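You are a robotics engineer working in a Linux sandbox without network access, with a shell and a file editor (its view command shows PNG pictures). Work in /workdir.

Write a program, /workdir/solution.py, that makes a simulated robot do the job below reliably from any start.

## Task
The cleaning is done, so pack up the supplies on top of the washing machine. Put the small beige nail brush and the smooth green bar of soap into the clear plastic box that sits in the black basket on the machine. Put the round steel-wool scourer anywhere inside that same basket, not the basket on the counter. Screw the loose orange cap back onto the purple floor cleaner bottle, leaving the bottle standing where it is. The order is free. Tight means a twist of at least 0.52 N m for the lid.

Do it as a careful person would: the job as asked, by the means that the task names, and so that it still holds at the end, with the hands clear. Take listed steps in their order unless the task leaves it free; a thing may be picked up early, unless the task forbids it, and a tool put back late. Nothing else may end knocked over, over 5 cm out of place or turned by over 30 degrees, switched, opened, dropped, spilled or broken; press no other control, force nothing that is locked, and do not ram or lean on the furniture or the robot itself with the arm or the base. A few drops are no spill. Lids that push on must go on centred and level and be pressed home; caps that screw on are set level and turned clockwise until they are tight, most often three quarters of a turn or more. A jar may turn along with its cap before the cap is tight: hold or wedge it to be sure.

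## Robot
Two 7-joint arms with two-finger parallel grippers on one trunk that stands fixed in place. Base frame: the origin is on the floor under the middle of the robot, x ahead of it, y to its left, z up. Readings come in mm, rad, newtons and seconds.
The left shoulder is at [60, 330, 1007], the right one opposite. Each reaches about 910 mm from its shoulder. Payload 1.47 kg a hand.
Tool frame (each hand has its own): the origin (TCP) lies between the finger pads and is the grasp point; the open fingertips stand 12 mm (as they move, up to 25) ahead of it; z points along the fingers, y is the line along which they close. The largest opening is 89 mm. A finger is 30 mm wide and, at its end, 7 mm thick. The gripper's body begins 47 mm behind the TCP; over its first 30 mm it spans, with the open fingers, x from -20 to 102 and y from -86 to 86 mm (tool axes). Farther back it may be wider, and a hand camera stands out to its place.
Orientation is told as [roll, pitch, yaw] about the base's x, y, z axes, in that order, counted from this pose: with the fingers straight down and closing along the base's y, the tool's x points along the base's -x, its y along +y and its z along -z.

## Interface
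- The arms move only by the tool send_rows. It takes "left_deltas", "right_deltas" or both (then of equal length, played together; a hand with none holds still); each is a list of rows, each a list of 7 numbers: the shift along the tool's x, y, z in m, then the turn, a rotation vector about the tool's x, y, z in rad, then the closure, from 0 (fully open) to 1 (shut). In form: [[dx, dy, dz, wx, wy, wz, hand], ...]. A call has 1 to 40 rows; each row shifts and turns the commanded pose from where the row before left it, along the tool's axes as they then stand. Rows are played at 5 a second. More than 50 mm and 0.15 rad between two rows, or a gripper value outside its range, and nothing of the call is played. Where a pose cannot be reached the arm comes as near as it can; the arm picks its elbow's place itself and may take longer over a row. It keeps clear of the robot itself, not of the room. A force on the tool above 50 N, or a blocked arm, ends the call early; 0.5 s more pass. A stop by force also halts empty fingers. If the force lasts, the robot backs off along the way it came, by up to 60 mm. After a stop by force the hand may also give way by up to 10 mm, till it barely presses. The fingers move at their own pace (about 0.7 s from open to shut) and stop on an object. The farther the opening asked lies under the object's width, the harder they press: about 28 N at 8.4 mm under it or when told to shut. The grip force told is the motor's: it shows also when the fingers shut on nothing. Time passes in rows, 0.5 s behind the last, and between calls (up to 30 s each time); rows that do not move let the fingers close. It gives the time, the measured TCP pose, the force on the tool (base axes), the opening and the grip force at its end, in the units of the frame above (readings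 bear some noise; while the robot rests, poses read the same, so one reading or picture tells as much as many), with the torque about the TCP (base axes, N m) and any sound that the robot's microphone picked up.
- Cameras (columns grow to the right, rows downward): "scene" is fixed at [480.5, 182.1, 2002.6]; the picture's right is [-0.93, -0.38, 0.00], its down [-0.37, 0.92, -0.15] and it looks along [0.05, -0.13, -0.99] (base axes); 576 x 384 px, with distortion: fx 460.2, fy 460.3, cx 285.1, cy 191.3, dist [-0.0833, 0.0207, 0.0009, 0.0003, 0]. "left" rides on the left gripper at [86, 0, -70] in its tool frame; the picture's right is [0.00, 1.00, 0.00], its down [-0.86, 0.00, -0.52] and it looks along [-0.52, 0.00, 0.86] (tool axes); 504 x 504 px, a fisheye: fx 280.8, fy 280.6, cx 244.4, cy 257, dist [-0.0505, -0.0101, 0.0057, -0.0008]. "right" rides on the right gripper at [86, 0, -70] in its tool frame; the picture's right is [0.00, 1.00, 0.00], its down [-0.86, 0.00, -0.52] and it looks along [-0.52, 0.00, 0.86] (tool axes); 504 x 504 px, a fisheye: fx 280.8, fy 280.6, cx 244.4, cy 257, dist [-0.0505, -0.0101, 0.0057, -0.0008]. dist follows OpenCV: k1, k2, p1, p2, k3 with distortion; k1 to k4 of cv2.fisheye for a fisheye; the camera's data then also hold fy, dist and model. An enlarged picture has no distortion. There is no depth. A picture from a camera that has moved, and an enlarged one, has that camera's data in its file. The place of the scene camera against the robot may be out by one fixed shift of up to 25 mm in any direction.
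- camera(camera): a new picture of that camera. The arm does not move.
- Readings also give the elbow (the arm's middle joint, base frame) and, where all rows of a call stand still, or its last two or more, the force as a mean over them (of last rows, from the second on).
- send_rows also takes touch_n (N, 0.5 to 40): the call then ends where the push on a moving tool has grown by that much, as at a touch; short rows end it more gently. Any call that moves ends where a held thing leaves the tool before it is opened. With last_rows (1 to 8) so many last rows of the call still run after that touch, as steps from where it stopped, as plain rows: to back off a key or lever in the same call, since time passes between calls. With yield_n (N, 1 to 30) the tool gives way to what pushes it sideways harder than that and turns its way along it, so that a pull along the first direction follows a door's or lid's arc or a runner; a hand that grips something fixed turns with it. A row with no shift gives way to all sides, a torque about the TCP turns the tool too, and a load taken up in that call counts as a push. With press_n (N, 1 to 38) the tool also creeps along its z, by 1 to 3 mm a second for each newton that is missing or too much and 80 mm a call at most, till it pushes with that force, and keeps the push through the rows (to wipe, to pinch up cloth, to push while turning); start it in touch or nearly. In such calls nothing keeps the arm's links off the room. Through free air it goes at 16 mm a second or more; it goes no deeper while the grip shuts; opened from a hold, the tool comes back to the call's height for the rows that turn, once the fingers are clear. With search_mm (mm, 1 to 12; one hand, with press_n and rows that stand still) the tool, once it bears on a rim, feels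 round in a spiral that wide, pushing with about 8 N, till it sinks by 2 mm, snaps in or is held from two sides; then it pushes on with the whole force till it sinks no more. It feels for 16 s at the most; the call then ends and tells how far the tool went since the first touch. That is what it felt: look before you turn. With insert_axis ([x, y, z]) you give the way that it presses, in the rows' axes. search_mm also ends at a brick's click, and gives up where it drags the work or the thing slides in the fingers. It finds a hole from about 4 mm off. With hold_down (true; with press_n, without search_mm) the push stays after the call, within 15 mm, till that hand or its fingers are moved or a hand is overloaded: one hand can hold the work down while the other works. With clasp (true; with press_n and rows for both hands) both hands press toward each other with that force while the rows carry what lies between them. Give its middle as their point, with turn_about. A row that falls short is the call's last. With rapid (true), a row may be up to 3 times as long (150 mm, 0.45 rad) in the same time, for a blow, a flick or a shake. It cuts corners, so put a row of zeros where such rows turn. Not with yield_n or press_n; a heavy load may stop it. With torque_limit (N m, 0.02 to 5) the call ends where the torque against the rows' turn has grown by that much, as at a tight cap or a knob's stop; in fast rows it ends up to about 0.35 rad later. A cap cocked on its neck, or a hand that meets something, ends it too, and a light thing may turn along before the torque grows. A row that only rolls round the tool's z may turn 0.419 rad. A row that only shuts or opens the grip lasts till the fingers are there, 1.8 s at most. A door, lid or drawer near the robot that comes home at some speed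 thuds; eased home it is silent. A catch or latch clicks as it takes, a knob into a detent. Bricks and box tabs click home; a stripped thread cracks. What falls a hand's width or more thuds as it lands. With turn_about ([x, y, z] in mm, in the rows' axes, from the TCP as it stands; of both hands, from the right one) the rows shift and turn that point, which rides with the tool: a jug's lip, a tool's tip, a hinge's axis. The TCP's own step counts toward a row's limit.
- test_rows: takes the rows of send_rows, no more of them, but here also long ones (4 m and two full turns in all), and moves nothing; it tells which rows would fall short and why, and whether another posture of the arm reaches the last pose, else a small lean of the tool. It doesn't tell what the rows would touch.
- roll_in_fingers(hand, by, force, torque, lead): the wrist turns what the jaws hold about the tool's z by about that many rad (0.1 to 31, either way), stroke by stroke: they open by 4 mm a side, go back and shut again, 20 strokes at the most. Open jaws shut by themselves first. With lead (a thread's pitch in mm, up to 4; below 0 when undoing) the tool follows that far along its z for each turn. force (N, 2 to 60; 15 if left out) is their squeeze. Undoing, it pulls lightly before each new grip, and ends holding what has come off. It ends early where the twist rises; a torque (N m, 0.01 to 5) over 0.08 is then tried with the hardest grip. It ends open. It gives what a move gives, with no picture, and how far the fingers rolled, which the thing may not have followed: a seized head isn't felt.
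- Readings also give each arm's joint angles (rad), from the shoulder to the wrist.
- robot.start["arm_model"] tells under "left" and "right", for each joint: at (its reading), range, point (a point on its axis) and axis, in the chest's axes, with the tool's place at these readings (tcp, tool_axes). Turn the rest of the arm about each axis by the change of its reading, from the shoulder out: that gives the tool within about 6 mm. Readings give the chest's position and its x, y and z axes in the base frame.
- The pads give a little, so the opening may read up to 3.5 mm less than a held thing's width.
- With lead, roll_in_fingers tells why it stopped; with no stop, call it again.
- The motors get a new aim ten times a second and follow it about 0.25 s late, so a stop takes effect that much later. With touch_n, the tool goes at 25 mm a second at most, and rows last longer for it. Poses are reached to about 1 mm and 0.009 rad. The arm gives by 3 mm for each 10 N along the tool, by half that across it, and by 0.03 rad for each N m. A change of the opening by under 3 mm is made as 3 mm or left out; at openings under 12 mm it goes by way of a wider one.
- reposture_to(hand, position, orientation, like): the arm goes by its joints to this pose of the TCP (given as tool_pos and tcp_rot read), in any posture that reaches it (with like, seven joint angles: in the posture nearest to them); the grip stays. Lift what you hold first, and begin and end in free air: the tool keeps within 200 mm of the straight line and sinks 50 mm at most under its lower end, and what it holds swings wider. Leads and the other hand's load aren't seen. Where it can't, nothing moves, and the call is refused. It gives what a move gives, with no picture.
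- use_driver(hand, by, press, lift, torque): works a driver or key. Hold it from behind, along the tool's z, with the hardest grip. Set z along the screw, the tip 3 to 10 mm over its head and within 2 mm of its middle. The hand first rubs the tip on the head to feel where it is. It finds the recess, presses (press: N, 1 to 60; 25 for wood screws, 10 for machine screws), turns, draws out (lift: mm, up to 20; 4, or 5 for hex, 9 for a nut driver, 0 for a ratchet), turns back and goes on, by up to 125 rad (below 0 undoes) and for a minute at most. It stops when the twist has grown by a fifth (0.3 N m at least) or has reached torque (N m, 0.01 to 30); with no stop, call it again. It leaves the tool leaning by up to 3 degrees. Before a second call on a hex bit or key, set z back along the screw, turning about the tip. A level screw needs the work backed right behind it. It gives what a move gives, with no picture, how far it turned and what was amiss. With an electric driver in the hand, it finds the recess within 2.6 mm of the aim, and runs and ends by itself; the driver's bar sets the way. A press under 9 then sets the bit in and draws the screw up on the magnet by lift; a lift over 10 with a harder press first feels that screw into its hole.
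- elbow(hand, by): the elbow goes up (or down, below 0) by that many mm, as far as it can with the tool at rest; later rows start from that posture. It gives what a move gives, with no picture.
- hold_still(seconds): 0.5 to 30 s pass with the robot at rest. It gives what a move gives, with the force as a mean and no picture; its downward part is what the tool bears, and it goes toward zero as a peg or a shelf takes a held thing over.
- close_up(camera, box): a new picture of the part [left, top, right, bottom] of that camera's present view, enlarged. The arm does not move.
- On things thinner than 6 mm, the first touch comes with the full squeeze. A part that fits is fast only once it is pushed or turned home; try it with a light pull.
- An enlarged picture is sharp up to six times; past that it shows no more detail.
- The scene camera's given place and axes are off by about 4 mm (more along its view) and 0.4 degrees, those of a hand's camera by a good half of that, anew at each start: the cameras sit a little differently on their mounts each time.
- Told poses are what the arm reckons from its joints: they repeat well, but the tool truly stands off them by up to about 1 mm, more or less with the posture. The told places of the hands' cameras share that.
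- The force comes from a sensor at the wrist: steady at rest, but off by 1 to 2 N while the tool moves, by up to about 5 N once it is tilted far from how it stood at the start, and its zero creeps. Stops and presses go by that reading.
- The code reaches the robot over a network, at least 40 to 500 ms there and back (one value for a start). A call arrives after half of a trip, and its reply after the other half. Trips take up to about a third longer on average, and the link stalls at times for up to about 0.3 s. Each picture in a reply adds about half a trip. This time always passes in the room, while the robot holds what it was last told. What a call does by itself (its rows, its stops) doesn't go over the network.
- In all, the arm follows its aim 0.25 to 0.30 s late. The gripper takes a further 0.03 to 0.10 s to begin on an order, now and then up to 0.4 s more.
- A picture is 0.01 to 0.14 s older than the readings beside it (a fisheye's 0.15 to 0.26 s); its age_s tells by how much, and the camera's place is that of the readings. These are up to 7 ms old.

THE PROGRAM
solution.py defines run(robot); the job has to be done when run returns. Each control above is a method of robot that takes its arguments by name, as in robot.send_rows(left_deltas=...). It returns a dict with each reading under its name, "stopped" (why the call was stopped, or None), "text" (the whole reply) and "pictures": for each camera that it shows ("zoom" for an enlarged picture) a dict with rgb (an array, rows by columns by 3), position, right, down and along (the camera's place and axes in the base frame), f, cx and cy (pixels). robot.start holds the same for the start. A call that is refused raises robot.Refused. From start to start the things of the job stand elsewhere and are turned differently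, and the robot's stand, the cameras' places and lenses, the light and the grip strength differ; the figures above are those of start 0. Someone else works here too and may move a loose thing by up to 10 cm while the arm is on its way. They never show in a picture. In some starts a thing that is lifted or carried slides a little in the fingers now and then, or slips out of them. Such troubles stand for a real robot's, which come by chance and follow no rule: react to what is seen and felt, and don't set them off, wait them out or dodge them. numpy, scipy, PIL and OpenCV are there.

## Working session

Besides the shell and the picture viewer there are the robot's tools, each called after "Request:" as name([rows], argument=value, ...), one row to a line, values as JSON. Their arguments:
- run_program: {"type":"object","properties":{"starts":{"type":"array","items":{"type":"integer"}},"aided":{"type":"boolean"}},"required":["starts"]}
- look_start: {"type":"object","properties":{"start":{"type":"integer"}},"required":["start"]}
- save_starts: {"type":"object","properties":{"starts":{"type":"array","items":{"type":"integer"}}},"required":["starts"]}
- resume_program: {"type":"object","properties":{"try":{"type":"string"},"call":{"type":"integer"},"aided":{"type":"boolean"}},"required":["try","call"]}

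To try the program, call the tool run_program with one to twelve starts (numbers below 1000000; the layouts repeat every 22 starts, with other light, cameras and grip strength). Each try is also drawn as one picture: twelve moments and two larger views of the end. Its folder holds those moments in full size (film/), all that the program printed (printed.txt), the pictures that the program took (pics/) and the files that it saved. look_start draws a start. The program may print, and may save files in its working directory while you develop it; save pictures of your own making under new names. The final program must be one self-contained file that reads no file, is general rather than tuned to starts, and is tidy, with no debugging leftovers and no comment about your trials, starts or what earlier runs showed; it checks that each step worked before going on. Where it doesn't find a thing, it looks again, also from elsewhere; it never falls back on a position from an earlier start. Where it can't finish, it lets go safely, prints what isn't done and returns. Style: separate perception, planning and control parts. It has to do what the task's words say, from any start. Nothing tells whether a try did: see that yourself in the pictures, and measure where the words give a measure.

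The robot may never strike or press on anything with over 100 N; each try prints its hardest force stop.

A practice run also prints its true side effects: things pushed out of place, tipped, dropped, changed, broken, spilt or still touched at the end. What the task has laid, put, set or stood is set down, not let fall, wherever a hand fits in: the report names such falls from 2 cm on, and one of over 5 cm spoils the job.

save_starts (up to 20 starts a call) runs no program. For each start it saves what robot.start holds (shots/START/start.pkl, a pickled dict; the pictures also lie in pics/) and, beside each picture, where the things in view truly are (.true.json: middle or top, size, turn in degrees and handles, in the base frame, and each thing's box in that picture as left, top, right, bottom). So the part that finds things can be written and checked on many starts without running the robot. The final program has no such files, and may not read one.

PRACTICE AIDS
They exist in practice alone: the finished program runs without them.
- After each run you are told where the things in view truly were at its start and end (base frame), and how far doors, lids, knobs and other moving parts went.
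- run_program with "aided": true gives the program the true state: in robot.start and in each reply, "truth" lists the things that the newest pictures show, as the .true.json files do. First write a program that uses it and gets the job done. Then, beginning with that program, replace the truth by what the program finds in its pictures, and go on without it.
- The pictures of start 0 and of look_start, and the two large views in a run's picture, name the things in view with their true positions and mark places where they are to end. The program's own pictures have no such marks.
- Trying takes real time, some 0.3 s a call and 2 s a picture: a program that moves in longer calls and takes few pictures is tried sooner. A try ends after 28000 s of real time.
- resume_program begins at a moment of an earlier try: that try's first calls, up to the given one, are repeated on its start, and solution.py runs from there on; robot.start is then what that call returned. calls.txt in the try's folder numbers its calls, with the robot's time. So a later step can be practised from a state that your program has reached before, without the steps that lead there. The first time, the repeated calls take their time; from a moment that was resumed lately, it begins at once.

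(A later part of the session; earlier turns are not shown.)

```bash
cd /workdir && cat src/d2_find.py src/d3_eyes.py
```

```text
# ======================================================================================
# Perception: finding the machine and what stands on it
# ======================================================================================

# The fields of the machine's top in the order that they cover each other: from u to u, from v to v, tone and blueness.
TOP_FIELDS = ((-277, 280, -287, 308, 0.9, -0.4), (-179, 223, -222, 237, -0.7, -0.1), (118, 223, -222, 237, -0.5, 0.7),
              (223, 280, -222, 237, 0.6, 0.1), (-262, -180, -220, 222, 0.6, 0.1), (-179, -99, -205, 225, 0.1, 0.2),
              (-227, -192, -95, 52, -0.9, 0.1), (-179, -105, -95, 110, 1.2, 0.0), (-147, -115, -85, 100, -1.0, 0.4))


def locate_machine(view, near, reach, yaws, cell):
    """The best fit of the fields of the machine's top within reach of a place: (score, place)."""
    top = TopView(view, near, reach + 400, TOP_Z + 2, cell)

    def detail(values):
        return np.clip(top.smooth(values, 0.8 * cell) - top.smooth(values, 6 * cell), -0.5, 0.5)

    def patterns(u, v):
        painted = np.zeros((2, *u.shape), np.float32)
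        for u0, u1, v0, v1, *colour in TOP_FIELDS:
            cover = ramp(np.minimum(u - u0, u1 - u), -cell / 2, cell / 2) * ramp(np.minimum(v - v0, v1 - v), -cell / 2, cell / 2)
            painted += cover * (np.reshape(colour, (2, 1, 1)) - painted)
        details = np.array([detail(layer) for layer in painted])
        return details / (details ** 2).sum()

    score, yaw = top.scan([detail(top.of(view.tone)), detail(top.of(view.blueness))], patterns, 440, yaws)
    return top.peaks(score * (np.hypot(top.u, top.v) < reach), yaw, reach)[0]


def colour_cast(view, machine):
    """The redness and blueness that a camera shows for the white handle of the machine's lid."""
    bar = machine.point(*np.meshgrid(np.arange(-173, -155, 4), np.arange(-80, 100, 6)), TOP_Z + 7)
    tone, redness, blueness = (sample(layer, view.project(bar)) for layer in (view.tone, view.redness, view.blueness))
    bright = tone >= np.percentile(tone, 65)
    return np.array([np.median(redness[bright]), np.median(blueness[bright])])


def likeness(view, name):
    """How much each pixel has the colour of a thing, from 0 to 1."""
    red, blue = view.redness, view.blueness
    if name == "soap":
        return ramp(np.minimum(-red, 0.05 - blue), 0.0, 0.25)
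    if name == "bottle":
        return ramp(np.minimum(1.4 * red, blue), 0.05, 0.4)
    bright = ramp(view.tone - np.log(0.5 * np.exp(np.percentile(view.tone, 90)) + 60), -1.5, -0.9)
    if name == "cap":
        return ramp(np.minimum(2.2 * red + 0.5 * view.glare * ramp(blue, -0.2, -0.4), 0.15 - blue), 0.35, 0.8) * bright
    wood = ramp(red + 0.3 * blue, -0.02, 0.11) * ramp(blue, -0.03, -0.2) * ramp(blue, -0.95, -0.7) * bright
    return np.maximum(wood, 0.6 * view.glare * ramp(blue, 0.0, -0.08) * ramp(blue, -0.35, -0.25))


def speckle(top):
    """How strongly the tone varies round each cell, and that variation's doubled direction as a complex number."""
    tone = top.of(top.view.tone)
    du, dv = np.gradient(tone - top.smooth(tone, 3 * top.cell))
    total, straight, slanted = (top.smooth(part, 2.2 * top.cell) for part in (du * du + dv * dv, du * du - dv * dv, 2 * du * dv))
    return total, straight + 1j * slanted


def grey_speckle(view):
    """How much each pixel looks like steel wool from afar: grey, not black, and speckled rather than striped."""
    du, dv = np.gradient(cv2.GaussianBlur(view.tone, (0, 0), 0.7))
    total, straight, slanted = (cv2.GaussianBlur(part, (0, 0), 1.5) for part in (du * du + dv * dv, du * du - dv * dv, 2 * du * dv))
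    speckled = ramp(np.sqrt(np.maximum(total - np.hypot(straight, slanted), 0)), 0.005, 0.03)
    tinted = np.hypot(cv2.GaussianBlur(view.redness, (0, 0), 1), 0.5 * cv2.GaussianBlur(view.blueness, (0, 0), 1))
    level = view.tone - np.percentile(view.tone, 90)
    return speckled * ramp(tinted, 0.14, 0.06) * ramp(cv2.GaussianBlur(level, (0, 0), 1.5), -2.0, -1.4)


def fit_scourer(view, guess, reach):
    """The middle from which the scourer's wires run out to all sides: (share of its ring that shows them, place)."""
    top = TopView(view, guess, reach + 40, guess.z + 29, max(0.5, 0.9 / view.scale(guess.point(0, 0, guess.z))))
    total, direction = speckle(top)
    direction /= total + 0.03 ** 2
    u, v = grid(38, top.cell)
    angle = np.arctan2(v, u)
    sectors = []
    for middle in np.arange(6) * np.pi / 3:
        weights = band(np.hypot(u, v), 12, 33) * (np.abs(wrap(angle - middle)) < np.pi / 6) * 6
        sectors.append(-top.match(direction.real, weights * np.cos(2 * angle)) - top.match(direction.imag, weights * np.sin(2 * angle)))
    score = np.sort(sectors, 0)[:4].mean(0) * (np.hypot(top.u, top.v) < reach)
    return (top.peaks(score, 0.0, reach) or [(0.0, guess)])[0]


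def skin(name):
    """Points on the coloured part of a thing, from the middle of its underside."""
    shape = SHAPES[name]
    rim, normals = outline(shape.length / 2, shape.width / 2, shape.corner, 3.0)
    return np.vstack([np.column_stack([rim - inset * normals, np.full(len(rim), height)]) for height, inset in shape.profile])


def bottle_skin(place):
    """Points on the bottle; its body is a little squarer than an ellipse."""
    angle = np.linspace(0, 2 * np.pi, 48, endpoint=False)
    height, half_u, half_v = BOTTLE_PROFILE.T[..., None]
    power = np.where(half_u > half_v, 0.8, 1.0)
    u, v = (half * np.sign(wave) * np.abs(wave) ** power for half, wave in ((half_u, np.cos(angle)), (half_v, np.sin(angle))))
    return place.point(u, v, place.z + height).reshape(-1, 3)


def past_bottle(view, bottle):
    """Which pixels the bottle, with its orange label, does not cover."""
    mask = np.ones(view.tone.shape, np.float32)
    if bottle is not None:
        points = bottle_skin(bottle)
        points = points[view.margin(points) > -60]
        if len(points):
            cv2.fillConvexPoly(mask, cv2.convexHull(np.int32(view.project(points))), 0)
    return mask


def spot_thing(view, world, name, near, reach, count=1):
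    """Where on the machine a picture has a thing's colour and shape, or the scourer's speckle: (score, place), best first."""
    shape = SHAPES[name]
    top = TopView(view, near, reach + 70, near.z + 0.7 * shape.height, 3.0)
    image = (grey_speckle(view) if name == "scourer" else likeness(view, name)) * past_bottle(view, world.bottle)

    def patterns(u, v):
        distance = outline_distance(u, v, shape.length / 2, shape.width / 2, shape.corner)
        return [band(distance, -99, -3) - 0.7 * band(distance, 6, 18)]

    score, yaw = top.scan([top.of(image)], patterns, 66, [0.0] if shape.round else np.arange(18) * np.pi / 18)
    inside = (world.top_gap(top.points * (1, 1, 0)) < 0) & (np.hypot(top.u, top.v) < reach)
    return top.peaks(score * inside, yaw, 55.0, count)


def fit_solid(view, image, model, guess, spread):
    """Fit a thing's pose to an image, then to the sharpest edges: (share of its outline that the image bears out, values)."""
    values, share = fit_contour([(view, image)], model, guess, spread, (14, 7, 3))
    return share, fit_contour([(view, view.colour)], model, values, spread, (2, 1.3))[0]


def fit_thing(view, name, guess, by_colour=True):
    """Where a thing lies, near a guess, by its colour or else by any edges: (share, place)."""
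    points, image = skin(name), likeness(view, name) if by_colour else view.colour
    share, (x, y, _, yaw, *_) = fit_solid(
        view, image, lambda p: points @ (turn(Z, p[3]) @ turn(Y, p[4]) @ turn(X, p[5])).T + p[:3],
        (guess.x, guess.y, guess.z, guess.yaw, 0, 0), (15, 15, 3, 0.3, 0.06, 0.03))
    return share, Place(x, y, guess.yaw if SHAPES[name].round else yaw, guess.z)


def fit_held(view, grip, position, axes):
    """How a thing sits in the fingers of a tool at this pose: (share, grip)."""
    points, image = skin(grip.name), likeness(view, grip.name)

    def slid(p):
        return replace(grip, foot=turn(Y, p[3]) @ grip.foot + p[:3], axes=turn(Y, p[3]) @ grip.axes)

    def model(p):
        return position + (slid(p).foot + points @ slid(p).axes.T) @ axes.T

    starts = [(0, 0, 0, 0), (0, 0, 0, 0.2), (0, 0, 0, -0.2), (0, 0, 0, 0.4), (0, 0, 0, -0.4), (14, 0, 0, 0), (-14, 0, 0, 0), (0, 0, 12, 0)]
    fits = [fit_solid(view, image, model, start, (8, 3, 5, 0.06)) for start in starts]
    share, values = max(fits, key=lambda fit: fit[0] - 0.25 * abs(fit[1][3]) - 0.003 * np.linalg.norm(fit[1][:3]))
    return share, slid(values)


def bright_lines(top):
    tone = top.of(top.view.tone)
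    return ramp(tone - cv2.morphologyEx(tone, cv2.MORPH_OPEN, np.ones((5, 5))), 0.1, 0.7)


def darkness(top):
    """How dark it is round each cell, from 0 to 1, against the bright parts of the picture."""
    return ramp(top.smooth(top.of(top.view.tone), 7) - np.percentile(top.view.tone, 90), -0.8, -1.3)


def spot_box(view, near, reach, yaws, count):
    """Where a picture has a bright line on black that is shaped like the clear box's rim, best first."""
    top = TopView(view, near, reach + 130, BOX_RIM_Z, 3.0)

    def patterns(u, v):
        distance = outline_distance(u, v, *BOX_RIM_HALF, BOX_CORNER)
        return [band(distance, -4, 4) - band(np.abs(distance), 9, 20)]

    score, yaw = top.scan([bright_lines(top) * darkness(top)], patterns, 130, yaws)
    return [place for _, place in top.peaks(score * (np.hypot(top.u, top.v) < reach), yaw, 40, count)]


def fit_box(view, guess):
    """Where the box stands, near a guess: (share of its rim that shows as a bright line with black round it, place)."""
    rim, normals = outline(*BOX_RIM_HALF, BOX_CORNER, 4.0)
    (x, y, yaw, z), _ = fit_contour([(view, view.tone)], lambda p: Place(*p[:3]).point(*rim.T, p[3]),
                                    (guess.x, guess.y, guess.yaw, BOX_RIM_Z), (15, 15, 0.2, 1.5), (14, 8, 5, 5), line=True)
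    box = Place(x, y, yaw)
    across = box.point(*(rim + np.arange(-12, 25, 1.5)[:, None, None] * normals).transpose(2, 0, 1), z)
    tone = sample(view.tone, view.project(across))
    inner, line, outer = tone[:4].mean(0), tone[6:11].max(0), np.log(np.exp(tone[13:]).mean(0))
    shown = ramp(line - np.maximum(inner, outer), 0.1, 0.35) * ramp(outer - np.percentile(view.tone, 90), -1.1, -1.5)
    return float(np.mean(shown * (view.margin(across[8]) > 2))), box


def locate_basket(view, box):
    """The basket round the box, from above: dark up to its rim, with the striped cloth across one long side."""
    top = TopView(view, box, 290, BASKET_RIM_Z, 3.0)
    plain = cv2.medianBlur(top.of(view.tone), 5)
    edges = np.clip(plain - top.smooth(plain, 9), -0.2, 0.2) * 5
    cream = ramp(top.of(view.blueness), -0.05, -0.2) * ramp(top.of(view.redness), 0.12, 0.04)

    def patterns(u, v):
        distance = outline_distance(u, v, *BASKET_RIM_HALF, BASKET_CORNER) - 4
        cloth = (np.abs(u) < CLOTH_HALF_LENGTH - 15) & (v > 0)
        return [(band(distance, 0, 10) - band(distance, -10, 0)) * ~cloth, 8 * band(distance, -16, 4) * cloth]

    found = []
    for side in (0, np.pi):
        score, yaw = top.scan([edges, bright_lines(top) * cream], patterns, 220, side + np.radians(np.arange(-12, 13, 4)))
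        usual = box.shifted(0, 0, side).shifted(0, BOX_OFFSET)
        off = np.hypot(*usual.local(top.points))
        score = 1 + score - np.minimum(off / 50, 0.4) - 2 * np.abs(yaw - side)
        found += [(fit, usual if apart(place, usual) < 20 else place) for fit, place in top.peaks(score * (off < 60), yaw, 60)]
    return max(found, key=lambda peak: peak[0])[1]


def fit_bottle(views, guess, yaws=(0.0,), reaches=(12, 6, 4)):
    """Where the bottle stands, near a guess: (share, place)."""
    sights = [(view, likeness(view, "bottle")) for view in views]

    def model(p):
        points = bottle_skin(Place(*p[:3]))
        return points + np.outer(points[:, 2] - TOP_Z - 130, (p[3], p[4], 0))

    fits = [fit_contour(sights, model, (guess.x, guess.y, guess.yaw + yaw, 0, 0), (25, 25, 0.6, 0.015, 0.015), reaches) for yaw in yaws]
    values, share = max(fits, key=lambda fit: fit[1])
    return share, Place(*values[:3])


def locate_bottle(views, near, reach):
    """The place where all views show purple from the bottle's foot up to its neck: (share, place)."""
    score = 0
    for view in views:
        purple = likeness(view, "bottle")
        for height, radius in ((8, 30), (160, 30), (222, 20)):
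            top = TopView(view, near, reach + 40, TOP_Z + height, 5.0)
            score = score + top.match(top.of(purple), band(np.hypot(*grid(40, 5.0)), -9, radius))
    found = top.peaks(score * (np.hypot(top.u, top.v) < reach), 0.0, reach)
    return fit_bottle(views, found[0][1], np.arange(4) * np.pi / 4, (30, 20, 12, 6, 4)) if found else (0.0, near)


def fit_level(view, points):
    """How far something at a known height lies beside its model's points, by its sharpest edges: (share, shift)."""
    fits = [fit_contour([(view, view.colour)], lambda p: points + p, (u, v, 0), (8, 8, 0.5), (5, 3, 2, 1.3))
            for u, v in ((0, 0), (5, 0), (-5, 0), (0, 5), (0, -5))]
    shift, share = max(fits, key=lambda fit: fit[1] - 0.02 * np.linalg.norm(fit[0]))
    return share, shift * (1, 1, 0)


# ======================================================================================
# Perception: keeping track of the scene
# ======================================================================================

SURE = 1.3      # a thing that shows this many times as clearly as it must is not looked for any farther


class Camera:
    """One camera with its latest whole view, and what has been learnt of its shift (in its own axes) and its tint."""

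    def __init__(self, body, name):
        self.body, self.name = body, name
        self.shift, self.tint = np.zeros(3), np.zeros(2)
        self.view = View(body.readings["pictures"][name])

    def look(self):
        self.view = View(self.body.call("camera", camera=self.name)["pictures"][self.name], self.shift, self.tint)

    def close_up(self, point, radius):
        """An enlarged view of a ball round a point, or the whole view if the point is not well inside it."""
        if self.view.margin(point) < 12:
            return self.view
        middle, half = self.view.project(point), max(radius * self.view.scale(point), 32)
        box = np.clip([middle - half, middle + half], 0, self.view.size - 1).astype(int).ravel().tolist()
        return View(self.body.call("close_up", camera=self.name, box=box)["pictures"]["zoom"], self.shift, self.tint)

    def close_up_of(self, name, place):
        shape = SHAPES[name]
        return self.close_up(place.point(0, 0, place.z + shape.height / 2), shape.length / 2 + 32)

    def surer(self, known, seen):
        """The place to keep: the distant scene camera overrules what is known only where something has clearly moved."""
        unmoved = known is not None and apart(known, seen) < 14 and abs(twist(known, seen)) < 0.25
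        return known if self.name == "scene" and unmoved else seen


class Eyes:
    """Looks with the robot's cameras and keeps the world up to date."""

    def __init__(self, body):
        self.body = body
        self.cameras = {name: Camera(body, name) for name in CAMERAS}
        self.world = World(self.calibrate())

    def calibrate(self):
        """Find the machine, and by it each camera's tint and the scene camera's shift against the robot."""
        for camera in self.cameras.values():
            score, rough = locate_machine(camera.view, Place(550, 0), 550, np.radians(np.arange(-90, 91, 4)), 10.0)
            if score > 0.25:
                break
        else:
            raise Trouble("the washing machine is not to be seen")
        rough = locate_machine(camera.view, rough, 50, np.radians(np.arange(-3, 3.5, 0.5)), 4.0)[1]
        fits = {name: locate_machine(camera.view, rough, 50, [0.0], 4.0) for name, camera in self.cameras.items()}
        for name, camera in self.cameras.items():
            camera.tint = colour_cast(camera.view, fits[name][1])
        trust = [1e-4 if name == "scene" else max(score - 0.15, 0) for name, (score, _) in fits.items()]
        middle = np.average([place.xy for _, place in fits.values()], 0, trust)
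        scene = self.cameras["scene"]
        scene.shift = scene.view.axes[:, :2] @ (middle - fits["scene"][1].xy)
        return Place(*middle, rough.yaw)

    def nearest_cameras(self):
        middle = self.world.machine.point(0, 0, TOP_Z)
        return [*sorted(HANDS, key=lambda hand: np.linalg.norm(self.body.pose(hand)[0] - middle)), "scene"]

    def missing(self, names, cameras=None):
        """Look with the cameras in turn for all that is named, till it is found for sure; gives what none of them shows."""
        clarity = dict.fromkeys(names, 0.0)
        for camera in map(self.cameras.get, cameras or self.nearest_cameras()):
            doubtful = [name for name in names if clarity[name] < SURE]
            if doubtful:
                camera.look()
                clarity.update({name: self.find(camera, name, clarity[name]) for name in doubtful})
        return [name for name in names if not clarity[name]]

    def find(self, camera, name, to_beat=0.0):
        """Look for something in a camera's latest view; gives how clearly it has been seen so far, or zero."""
        if name in SHAPES:
            return self.find_thing(camera, name, to_beat) or self.confirm_thing(camera, name)
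        return SURE * (self.find_box(camera) if name == "box" else self.find_bottle(camera))

    def find_box(self, camera):
        """The farther from its known place the box seems to be, the more of its rim has to show."""
        world, known = self.world, self.world.box
        searches = [(known, 130, np.arange(-32, 33, 4))] if known else []
        for near, reach, yaws in searches + [(world.machine, 330, np.arange(0, 180, 4))]:
            guesses = [known] * (near is known) + spot_box(camera.view, near, reach, np.radians(yaws), 4)
            share, box = max((fit_box(camera.view, guess) for guess in guesses), key=lambda fit: fit[0], default=(0.0, None))
            if share > (0.78 if near is not known else 0.55 if apart(known, box) > 25 else 0.35):
                if known:
                    world.move_box(camera.surer(known, box))
                else:
                    world.box, world.basket = box, locate_basket(camera.view, box)
                return True
        return False

    def find_bottle(self, camera):
        world, known = self.world, self.world.bottle
        fits = [fit_bottle([camera.view], known)] if known else []
        share, guess = max(fits + [locate_bottle([camera.view], world.machine, 400)], key=lambda fit: fit[0])
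        if share > 0.2:
            share, guess = fit_bottle([camera.close_up(guess.point(0, 0, TOP_Z + 130), 150)], guess, (0.0, 0.3, -0.3))
        if share > 0.35:
            world.bottle = camera.surer(known, guess)
        return share > 0.35 or (share > 0.25 and known is not None and apart(known, guess) < 15)

    def check_bottle(self):
        """Measure the bottle with both hands' cameras, which see it from two sides."""
        if not self.missing(["bottle"]):
            for hand in HANDS:
                self.cameras[hand].look()
            share, bottle = fit_bottle([self.cameras[hand].view for hand in HANDS], self.world.bottle, (0.0, 0.2, -0.2))
            if share > 0.28:
                self.world.bottle = bottle
                return
        raise Trouble("the bottle is no longer there")

    def find_thing(self, camera, name, to_beat):
        world, known = self.world, self.world.things.get(name)
        count, least_score, least_share = (6, 0.0, 0.18) if name == "scourer" else (2, 0.35, 0.5)
        for near, reach in ([(known, 130)] if known else []) + [(world.machine, 400)]:
            guesses = [place for score, place in spot_thing(camera.view, world, name, near, reach, count) if score > least_score]
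            for guess in [known] * (name == "scourer" and near is known) + guesses:
                guess = guess if guess is known else replace(guess, z=world.support_z(guess.xy))
                view = camera.close_up_of(name, guess)
                if name == "scourer" and view.scale(guess.point(0, 0, guess.z)) < 0.9:
                    continue
                share, place = fit_scourer(view, guess, 30) if name == "scourer" else fit_thing(view, name, guess)
                if share / least_share > max(to_beat, 1) and not world.taken(name, place):
                    world.things[name], to_beat = camera.surer(known, place), share / least_share
                    if to_beat > SURE or (known and apart(known, place) < 25):
                        return to_beat
        return to_beat

    def confirm_thing(self, camera, name):
        """Glare can take a thing's colour; then its edges alone may show that it still lies where it was."""
        known = self.world.things.get(name)
        if known is None or name == "scourer":
            return 0.0
        share, place = fit_thing(camera.close_up_of(name, known), name, known, by_colour=False)
        if share < 0.6 or apart(known, place) > 12:
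            return 0.0
        self.world.things[name] = camera.surer(known, place)
        return 1.0

    def check_grip(self, hand, grip):
        """How a thing now sits in the fingers, by the hand's latest view; as they centre it, it shows that camera's shift too."""
        if grip.name in ("scourer", "cap"):
            return grip
        camera = self.cameras[hand]
        share, seen = fit_held(camera.view, grip, *self.body.pose(hand))
        if share < 0.3:
            return grip
        aside = np.clip(camera.shift[0] - seen.foot[1], -5, 5) - camera.shift[0]
        camera.shift[0] += aside
        camera.view.eye += aside * camera.view.axes[0]
        seen = replace(seen, foot=seen.foot * (1, 0, 1))
        slid = np.linalg.norm(seen.middle - grip.middle) > 2.5 or np.linalg.norm(rotation_between(grip.axes, seen.axes)) > 0.08
        return seen if slid else grip

    def aim_cap(self, hand, grip):
        """Where to bring the held cap; seeing it and the bottle's mouth in one view cancels that camera's own errors."""
        camera, (foot, axes) = self.cameras[hand], grip.thing_pose(*self.body.pose(hand))
        mouth = self.world.bottle.point(0, 0, TOP_Z + MOUTH_HEIGHT)
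        rim = outline(MOUTH_RADIUS, MOUTH_RADIUS, MOUTH_RADIUS, 1.5)[0] @ np.eye(2, 3)
        camera.look()
        cap_share, cap_shift = fit_level(camera.close_up(foot + 12 * axes[:, 2], 40), foot + skin("cap") @ axes.T)
        mouth_share, mouth_shift = fit_level(camera.close_up(mouth, 40), mouth + rim)
        return (mouth + mouth_shift * (mouth_share > 0.3) - cap_shift * (cap_share > 0.3))[:2]

    def cap_on_neck(self, name):
        """Where a camera shows the cap on the bottle's neck, or None."""
        camera, neck = self.cameras[name], replace(self.world.bottle, z=NECK_Z - CAP_SINK)
        camera.look()
        share, place = fit_thing(camera.close_up_of("cap", neck), "cap", neck)
        return place if share > 0.45 and apart(place, neck) < 15 else None
```

```bash
cd /workdir && cat src/f1_control.py src/f2_skills.py src/z_run.py
```

```text
# ======================================================================================
# Control: the robot's calls
# ======================================================================================

class Body:
    """The robot's controls, with its latest readings. A call that is stopped when no stop was looked for is a trouble."""

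    def __init__(self, robot):
        self.robot = robot
        self.readings = dict(robot.start)
        self.arms = {hand: Arm(robot.start, hand) for hand in HANDS}
        self.closure = dict.fromkeys(HANDS, 0.0)

    def call(self, control, may_stop=False, **arguments):
        try:
            reply = getattr(self.robot, control)(**arguments)
        except self.robot.Refused as refusal:
            raise Refusal(f"{control} was refused: {refusal}") from None
        self.readings.update(reply)
        if reply["stopped"] and not may_stop:
            raise Trouble(reply["stopped"])
        return reply

    def pose(self, hand):
        axes = Rotation.from_euler("xyz", self.readings[f"{hand}_tcp_rot"]).as_matrix() @ FINGERS_DOWN
        return np.array(self.readings[f"{hand}_tool_pos"], float), axes

    def joints(self, hand):
        return np.array(self.readings[f"{hand}_joint angles"], float)

    def width(self, hand):
        return float(self.readings[f"{hand}_gripper_width"])

    def squeezes(self, hand):
        return self.readings[f"{hand}_finger_force"] > 3

    def torque(self, hand):
        """The twist in N m with which something holds back a clockwise turn of the tool, seen from above."""
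        return float(self.readings[f"{hand}_ft_torque"][2])

    def balls(self, hand):
        """Balls (centre, radius) that cover one arm and its gripper as they stand."""
        return self.arms[hand].cover(self.joints(hand), hand_balls(self.width(hand)))

    def send(self, hand, rows, **options):
        """Play rows; tells whether they were cut short."""
        for first in range(0, len(rows), 40):
            batch = [[float(value) for value in row] for row in rows[first:first + 40]]
            if self.call("send_rows", **{f"{hand}_deltas": batch}, **options)["stopped"]:
                return True
        return False

    def glide(self, hand, stops, step=12.0, turn_step=0.08, **options):
        """Move the tool in straight lines through the given poses."""
        position, axes = self.pose(hand)
        rows = []
        for end, end_axes in stops:
            spin = axes.T @ rotation_between(axes, end_axes)
            count = int(np.ceil(max(np.linalg.norm(end - position) / step, np.linalg.norm(spin) / turn_step, 1)))
            for _ in range(count):
                rows.append([*(axes.T @ (end - position) / count / 1000), *(spin / count), self.closure[hand]])
                axes = axes @ Rotation.from_rotvec(spin / count).as_matrix()
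            position = end
        return self.send(hand, rows, **options)

    def feel(self, hand, position, axes, step=3.0):
        """Move gently toward a pose till the tool touches something; gives how far short of the pose it is then."""
        touched = self.glide(hand, [(position, axes)], step, may_stop=True, touch_n=3)
        return float(np.linalg.norm(self.pose(hand)[0] - position)) if touched else 0.0

    def press_down(self, hand, **options):
        down = self.pose(hand)[1].T @ -Z
        self.send(hand, [[0, 0, 0, 0, 0, 0, self.closure[hand]]] * 5, may_stop=True, press_n=8, insert_axis=down.tolist(), **options)

    def set_opening(self, hand, *widths, rise=0.0):
        """Go through the given openings, rising by so much on the way."""
        step = self.pose(hand)[1].T @ Z * rise / len(widths) / 1000
        closures = np.clip(1 - np.array(widths) / OPEN_WIDTH, 0, 1)
        self.closure[hand] = closures[-1]
        self.send(hand, [[*step, 0, 0, 0, closure] for closure in closures] + [[0, 0, 0, 0, 0, 0, closures[-1]]])

    def repose(self, hand, q, in_halves=True):
        """Go to a posture by the joints, if need be in two halves; tells whether the robot would."""
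        position, axes = self.arms[hand].tool(q)
        try:
            self.call("reposture_to", hand=hand, position=position.tolist(), orientation=roll_pitch_yaw(axes), like=q.tolist())
        except Refusal:
            return in_halves and all(self.repose(hand, goal, False) for goal in ((self.joints(hand) + q) / 2, q))
        return True

    def roll(self, hand, angle, step, lead=0.0):
        """Roll the downward tool clockwise in steps, sinking by lead for each turn."""
        count = max(int(np.ceil(abs(angle) / step)), 1)
        share = angle / count
        self.send(hand, [[0, 0, lead * share / (2000 * np.pi), 0, 0, share, self.closure[hand]]] * count)


# ======================================================================================
# Control: the hands' skills
# ======================================================================================

LOOKS = 4               # how often a way in is planned anew because a look shows a change
SQUEEZE = 12.0          # how far under a thing's width the opening is asked
BOTTLE_THICKNESS = 60.0
THREAD_PITCH, MOST_STROKES = 3.0, 8
# Twists in N m: over the first the cap binds, the second is aimed at, and the third will do where the fingers slip.
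BINDING_TWIST, FULL_TWIST, LEAST_TWIST = 0.25, 0.75, 0.58
GRIP_STIFFNESS = 2.4    # N m for each rad by which the twist grows once the cap binds
MOST_WINDING = 0.8      # how far one grip turns on a cap that binds
LEAST_RUN = 1.5         # a cap that binds sooner than this sits cocked


class Hands:
    """What the arms can do. It knows what each hand holds, and the way out for a hand that has gone in among the things."""

    def __init__(self, body, eyes):
        self.body, self.eyes, self.world = body, eyes, eyes.world
        self.grips, self.exits = {}, {}
        self.resting = set()
        self.cap_run = None     # how far the cap has been turned on the neck; None while it is not there

    def space(self, hand):
        return Space(self.world, self.body.arms[hand], self.body.balls(OTHER[hand]))

    def travel(self, hand, reaches):
        """Go through free air to the entry of the first reach that there is a way to, and give that reach."""
        body, grip, space = self.body, self.grips.get(hand), self.space(hand)
        if reaches and not grip and reaches[0].opening < body.width(hand) - 3:
            body.set_opening(hand, reaches[0].opening)
        balls = grip.balls() if grip else hand_balls(body.width(hand))
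        entries = np.reshape([reach.entry for reach in reaches], (-1, 7))
        free = np.flatnonzero((space.arm_gap(entries, balls) > -4) & (space.hand_gap(*space.arm.tool(entries), balls) > 3)) if reaches else []
        for reach in (reaches[k] for k in (*free[:4], *free[4::len(free) // 8 + 1])):
            route = Router(space, body.joints(hand), reach.entry, balls, over_machine=bool(grip)).route()
            if route:
                self.resting.discard(hand)
                if all(body.repose(hand, q) for q in route):
                    return reach
        raise NoWay(f"the {hand} arm finds no way")

    def rest(self, hand):
        if hand not in self.resting:
            self.travel(hand, plan_rests(self.space(hand)))
            self.resting.add(hand)

    def enter(self, hand, reach, aim, ignore):
        """Follow a reach up to its last leg; before each leg aim() looks and corrects its stops. Gives the last stop, or None."""
        entry = self.body.pose(hand)
        self.exits[hand] = (reach.opening, [entry])
        for leg in range(len(reach.stops)):
            stops = aim()
            balls = self.grips[hand].balls(RELEASE_PLAY) if hand in self.grips else hand_balls(reach.opening)
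            if not can_follow(self.space(hand), reach, self.body.joints(hand), stops, balls, ignore):
                self.withdraw(hand)
                return None
            if hand not in self.grips and abs(self.body.width(hand) - reach.opening) > 3:
                self.body.set_opening(hand, reach.opening)
            self.exits[hand] = (reach.opening, stops[-2::-1] + [entry])
            self.body.glide(hand, stops[:-1])
        return stops[-1]

    def withdraw(self, hand):
        """Come out the way the hand went in; a hand that is not to carry anything lets go first."""
        if hand in self.exits:
            opening, way = self.exits[hand]
            if hand not in self.grips:
                self.body.set_opening(hand, *np.linspace(self.body.width(hand), opening, 4)[1:])
            height = self.body.pose(hand)[0][2]
            self.body.glide(hand, [stop for stop in way[:-1] if stop[0][2] > height] + way[-1:])
            del self.exits[hand]

    def recover(self):
        """After a trouble: note what has been lost, and get the hands out from among the things, the last one in first."""
        self.body.call("hold_still", may_stop=True, seconds=1.0)
        self.grips = {hand: grip for hand, grip in self.grips.items() if self.body.squeezes(hand)}
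        for hand in list(self.exits)[::-1]:
            self.withdraw(hand)

    def require_load(self, hand):
        if not self.body.squeezes(hand):
            raise Trouble(f"the {self.grips[hand].name} has slipped out of the fingers")

    def pick(self, hand, grip):
        name, body, world = grip.name, self.body, self.world

        def aim():
            if name in self.eyes.missing([name] + ["bottle"] * (apart(planned, world.bottle) < 250), [hand]):
                del world.things[name]
                raise Trouble(f"the {name} is no longer there")
            return [moved_with(stop, planned, world.things[name]) for stop in reach.stops]

        for _ in range(LOOKS):
            planned = world.things[name]
            reach = self.travel(hand, plan_picks(self.space(hand), grip, body.joints(hand)))
            if goal := self.enter(hand, reach, aim, [name]):
                break
        else:
            raise Trouble(f"there is no room to take the {name}")
        short = body.feel(hand, *goal, step=5.0)
        if short > 11:
            raise Trouble(f"the fingers met something on their way down to the {name}")
        if short:
            body.glide(hand, [(goal[0] + (short + 2) * Z, goal[1])])
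        width = SHAPES[name].width
        if name == "scourer":
            # it bulges in the grip: rising meanwhile keeps it from pressing on a button beneath
            body.set_opening(hand, width + 2)
            body.set_opening(hand, 68, 60, 52, 44, rise=6.0)
        else:
            body.set_opening(hand, width - SQUEEZE)
        if not body.squeezes(hand) or body.width(hand) > width + 6:
            raise Trouble(f"the fingers did not get hold of the {name}")
        self.grips[hand] = grip
        del world.things[name]
        self.withdraw(hand)
        self.require_load(hand)

    def place(self, hand, find_spots):
        """Set the held thing down on one of the spots that find_spots(world, name) gives."""
        name, body, world, camera = self.grips[hand].name, self.body, self.world, self.eyes.cameras[hand]

        def aim():
            self.require_load(hand)
            camera.look()
            self.grips[hand] = self.eyes.check_grip(hand, self.grips[hand])
            if world.in_basket(spots[0, :2]) and not self.eyes.find(camera, "box") and body.pose(hand)[0][2] > BASKET_RIM_Z:
                raise Trouble("the box is no longer there")
            return [self.grips[hand].tool_poses(*moved_with(grip.thing_pose(*stop), box, world.box)) for stop in reach.stops]

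        for _ in range(LOOKS):
            grip, box, spots = self.grips[hand], world.box, find_spots(world, name)
            task = self.space(hand), grip, spots, body.joints(hand)
            reach = self.travel(hand, plan_placings(*task) or plan_placings(*task, TILTS))
            if goal := self.enter(hand, reach, aim, world.things_under(spots[0, 2])):
                break
        else:
            raise Trouble(f"there is no room to set the {name} down")
        short = body.feel(hand, goal[0] - 36 * Z, goal[1]) - 36
        self.require_load(hand)
        if short > 14:
            raise Trouble(f"the {name} met something on its way down")
        world.things[name] = place_of(*self.grips.pop(hand).thing_pose(*body.pose(hand)), spots[0, 2])
        self.withdraw(hand)

    def let_go(self, hand):
        """Where there is no way to a free spot: lower the held thing till it touches, and leave it there."""
        position, axes = self.body.pose(hand)
        self.exits[hand] = (SHAPES[self.grips[hand].name].width + RELEASE_PLAY, [(position, axes)])
        if not self.body.feel(hand, np.r_[position[:2], TOP_Z], axes):
            raise Trouble("there is nothing here to set a thing down on")
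        del self.grips[hand]
        self.withdraw(hand)

    def hold_bottle(self, hand):
        """Bring a hand over the bottle's neck, and let the other one take hold of the bottle."""
        holder, body, world = OTHER[hand], self.body, self.world

        def aim():
            self.eyes.check_bottle()
            return [moved_with(stop, planned, world.bottle) for stop in hold.stops]

        barred = []
        for _ in range(LOOKS + 1):
            self.rest(holder)
            planned = world.bottle
            pairs = plan_capping(world, self.grips.get(hand, Grip.planned("cap", 0.0)), body.arms[hand], body.arms[holder])
            hovers = dict.fromkeys(screwing for _, screwing, _ in pairs)
            hover = self.travel(hand, [hover for hover in hovers if all(joint_distance(hover.entry, q) > 0.3 for q in barred)])
            if self.eyes.missing(["bottle"], [hand, "scene", holder]):
                raise Trouble("the bottle is no longer there")
            if apart(planned, world.bottle) > 10 or abs(twist(planned, world.bottle)) > 0.2:
                continue
            try:
                hold = self.travel(holder, [hold for _, screwing, hold in pairs if screwing is hover])
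            except NoWay:
                barred.append(hover.entry)
                continue
            if goal := self.enter(holder, hold, aim, []):
                break
        else:
            raise Trouble("there is no room to hold the bottle")
        if body.feel(holder, *goal, step=5.0) > 15:
            raise Trouble("the fingers met something on their way to the bottle")
        body.set_opening(holder, BOTTLE_THICKNESS + 8)
        body.set_opening(holder, 0.0)
        if not body.squeezes(holder) or abs(body.width(holder) - BOTTLE_THICKNESS) > 8:
            raise Trouble("the fingers did not get hold of the bottle")
        self.exits[hand] = (hover.opening, [body.pose(hand)])

    def seat_cap(self, hand):
        """Set the held cap level on the neck, let it go there, and bring the fingers upright round it."""
        body, grip, (opening, (hover,)) = self.body, self.grips[hand], self.exits[hand]
        yaw = place_of(*grip.thing_pose(*hover), NECK_Z).yaw

        def seated():
            self.require_load(hand)
            return grip.thing_pose(*body.pose(hand))[0][2] < NECK_Z - CAP_SINK + 5

        for _ in range(2):
            self.require_load(hand)
            position, axes = grip.tool_poses(np.r_[self.eyes.aim_cap(hand, grip), NECK_Z + 8], turn(Z, yaw))
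            body.glide(hand, [(position + 20 * Z, axes), (position, axes)])
            self.exits[hand] = (opening, [(position + 20 * Z, axes), hover])
            self.cap_run = 0.0
            body.feel(hand, position - (CAP_SINK + 16) * Z, axes)
            for search in ({}, {"search_mm": 5}):
                if not seated():
                    body.press_down(hand, **search)
            if seated():
                break
            body.glide(hand, self.exits[hand][1])
        else:
            raise Trouble("the cap does not go onto the neck")
        x, y, _ = self.grips.pop(hand).thing_pose(*body.pose(hand))[0]
        body.set_opening(hand, opening)
        body.glide(hand, [(np.array([x, y, SCREWING_Z]), tool_axes(yaw))], step=4.0)

    def surround_cap(self, hand):
        """Bring the open fingers down round a cap that already sits on the neck."""
        body, cap = self.body, self.eyes.cap_on_neck(hand)
        if cap is None:
            self.cap_run = None
            raise Trouble("the cap is no longer on the bottle")
        axes = body.pose(hand)[1]
        body.set_opening(hand, SCREWING_OPENING)
        body.glide(hand, [(cap.point(0, 0, SCREWING_Z + 40), axes)])
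        if body.feel(hand, cap.point(0, 0, SCREWING_Z), axes) > 3:
            raise Trouble("the fingers met something on their way round the cap")

    def wind(self, hand, aim):
        """Grip the cap and turn it for one stroke, in steps that cannot overshoot the twist aimed at; gives the angle and the twist."""
        body, turned, bound, twist, stiffness = self.body, 0.0, 0.0, 0.0, GRIP_STIFFNESS
        idle, bottle_width = body.torque(hand), body.width(OTHER[hand])
        body.set_opening(hand, 0.0)
        if abs(body.width(hand) - SHAPES["cap"].width) > 3.5:
            if body.squeezes(hand):
                self.grips[hand] = Grip.planned("cap", 0.0)
            raise Trouble("the cap does not sit level on the neck")
        while twist < aim and turned < STROKE - 0.02 and bound < MOST_WINDING:
            angle = min((FULL_TWIST + 0.1 - max(twist, 0.0)) / stiffness, 0.12 + 2 * turned, STROKE - turned)
            body.roll(hand, angle, 0.08, THREAD_PITCH * (twist < BINDING_TWIST))
            before, twist = twist, body.torque(hand) - idle
            stiffness = max(stiffness, (twist - before) / angle)
            turned += angle
            bound += angle * (twist > BINDING_TWIST)
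            self.cap_run += angle
            if body.width(OTHER[hand]) > max(bottle_width, BOTTLE_THICKNESS) + 2.5:
                raise Trouble("the bottle turns in the fingers that hold it")
        return turned, twist

    def tighten_cap(self, hand):
        """Turn the cap, grip after grip, till it is tight, and give the twist; one that sits cocked is taken off again."""
        body, (position, axes), near_misses = self.body, self.body.pose(hand), 0
        self.exits[hand] = (SCREWING_OPENING, [(position + (CAP_HOVER + CAP_SINK) * Z, axes)])
        body.roll(hand, -STROKE / 2, 0.14)
        for _ in range(MOST_STROKES):
            turned, twist = self.wind(hand, FULL_TWIST if self.cap_run > LEAST_RUN else 1.5 * BINDING_TWIST)
            if twist > 1.5 * BINDING_TWIST and self.cap_run <= LEAST_RUN:
                body.roll(hand, -turned, 0.08, THREAD_PITCH)
                self.grips[hand] = Grip.planned("cap", 0.0)
                raise Trouble("the cap sits cocked on the neck")
            body.set_opening(hand, SCREWING_OPENING)
            near_misses += twist > LEAST_TWIST
            if twist >= FULL_TWIST or near_misses > 1:
                body.roll(hand, STROKE / 2 - turned, 0.14)
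                return twist
            body.roll(hand, -turned, 0.14)
        raise Trouble("the cap does not get tight")


# ======================================================================================
# The job
# ======================================================================================

GOALS = {"cap": "the cap is not screwed tight on the bottle", "soap": "the soap is not in the box",
         "brush": "the nail brush is not in the box", "scourer": "the scourer is not in the basket"}
ROUNDS, ATTEMPTS = 2, 4
FAULTS = (Trouble, ArithmeticError, LookupError, ValueError, cv2.error)     # the others may come of a picture that makes no sense
LOOKOUTS = ((-150, -150), (-150, 150), (100, -150), (100, 150))    # on the machine's top


class Job:
    """The steps of the job, each of them checked and, where it went wrong, tried again."""

    def __init__(self, robot):
        self.body = Body(robot)
        self.eyes = Eyes(self.body)
        self.hands, self.world = Hands(self.body, self.eyes), self.eyes.world

    def nearest_hands(self, place):
        return sorted(HANDS, key=lambda hand: np.linalg.norm(self.body.arms[hand].shoulder[:2] - place.xy))

    def seek(self, names, cameras=None):
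        """Look from where the cameras are, then with the arms out of the way, then from over each part of the machine."""
        names = self.eyes.missing(names, cameras)
        free = [hand for hand in HANDS if hand not in self.hands.grips]
        if names:
            for hand in free:
                self.hands.rest(hand)
            names = self.eyes.missing(names)
        for place in (self.world.machine.shifted(*lookout) for lookout in LOOKOUTS):
            for hand in [hand for hand in self.nearest_hands(place) if hand in free][:1] if names else []:
                lookouts = plan_lookouts(self.hands.space(hand), place.point(0, 0, TOP_Z), self.body.joints(hand))
                if lookouts:
                    self.hands.travel(hand, lookouts)
                    names = self.eyes.missing(names, [hand])
                    self.hands.rest(hand)
        if names:
            raise Trouble(f"the {' and the '.join(names)} cannot be found")

    def relay_spots(self, world, name):
        return relay_spots(world, name, [arm.shoulder for arm in self.body.arms.values()])

    def take(self, name, hands, choose):
        """Pick a thing up with the first of the hands for which choose(hand) has a grip; gives that hand, or None."""
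        for hand in hands:
            if grip := choose(hand):
                self.hands.rest(OTHER[hand])
                self.hands.pick(hand, grip)
                return hand
        return None

    def grip_for(self, name, find_spots):
        return lambda hand: plan_grip(Space(self.world, self.body.arms[hand]), name, find_spots(self.world, name))

    def fetch(self, name, goal, choose):
        """Get a thing into a hand that can bring it to its goal, if need be by way of a free spot on the machine."""
        hand = self.take(name, self.nearest_hands(goal), choose)
        if hand is None:
            helper = self.take(name, self.nearest_hands(self.world.things[name]), self.grip_for(name, self.relay_spots))
            if helper:
                self.hands.place(helper, self.relay_spots)
                self.seek([name], [helper, "scene"])
                hand = self.take(name, self.nearest_hands(goal), choose)
        if hand is None:
            del self.world.things[name]
            raise Trouble(f"neither hand can take the {name}")
        return hand

    def empty_hands(self):
        for hand in list(self.hands.grips):
            self.hands.rest(OTHER[hand])
            self.hands.place(hand, self.relay_spots)

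    def packed(self, name):
        place = self.world.things.get(name)
        return place is not None and (self.world.in_basket if name == "scourer" else self.world.in_box)(place.xy)

    def pack(self, name):
        if name not in self.world.things:
            self.seek([name])
        if not self.packed(name):
            hand = self.fetch(name, self.world.box, self.grip_for(name, packing_spots))
            self.hands.place(hand, packing_spots)
            self.eyes.missing([name], [hand, "scene"])
            if not self.packed(name):
                raise Trouble(GOALS[name])

    def screw_cap_on(self):
        arms, hands, world = self.body.arms, self.hands, self.world
        if "cap" in world.things or hands.cap_run is None:
            if "cap" not in world.things:
                self.seek(["cap"])
            hand = self.fetch("cap", world.bottle, lambda hand: plan_cap_grip(world, arms[hand], arms[OTHER[hand]]))
            hands.hold_bottle(hand)
            hands.seat_cap(hand)
        else:
            hand = max(self.nearest_hands(world.bottle),
                       key=lambda hand: bool(plan_capping(world, Grip.planned("cap", 0.0), arms[hand], arms[OTHER[hand]])))
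            hands.hold_bottle(hand)
            hands.surround_cap(hand)
        print(f"The cap is screwed on with {hands.tighten_cap(hand):.2f} N m.")
        hands.withdraw(hand)
        hands.withdraw(OTHER[hand])

    def attempt(self, step, *arguments):
        """Try a step till it works, from a safe state each time; tells whether it did."""
        for attempt in range(ATTEMPTS):
            try:
                if attempt or self.hands.exits:
                    self.hands.recover()
                step(*arguments)
                return True
            except FAULTS as trouble:
                print(f"Trouble: {trouble}")
        return False

    def do(self, name):
        self.eyes.missing(["box", "bottle"], ["scene"])
        self.empty_hands()
        if name == "cap":
            self.screw_cap_on()
        else:
            self.pack(name)

    def finish(self):
        for hand in HANDS:
            if hand in self.hands.grips:
                self.hands.let_go(hand)
            self.hands.rest(hand)

    def survey(self):
        """Take a first look at everything; what seems to be packed already is looked for again when its turn comes."""
        self.eyes.missing(["box"], ["scene"])
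        self.eyes.missing(["bottle", *SHAPES])
        self.seek([name for name in ("box", "bottle") if getattr(self.world, name) is None])
        self.world.things = {name: place for name, place in self.world.things.items() if not self.world.in_basket(place.xy)}

    def work(self):
        """Do all that can be done; gives the names of what is left."""
        left = list(GOALS)
        for _ in range(ROUNDS if self.attempt(self.survey) else 0):
            left = [name for name in left if not self.attempt(self.do, name)]
        self.attempt(self.empty_hands)
        self.attempt(self.finish)
        return left


def run(robot):
    try:
        left = Job(robot).work()
    except FAULTS as trouble:
        print(f"Trouble: {trouble}")
        left = list(GOALS)
    print("Not done: " + "; ".join(GOALS[name] for name in left) if left else "All is packed, and the cap is tight.")
```

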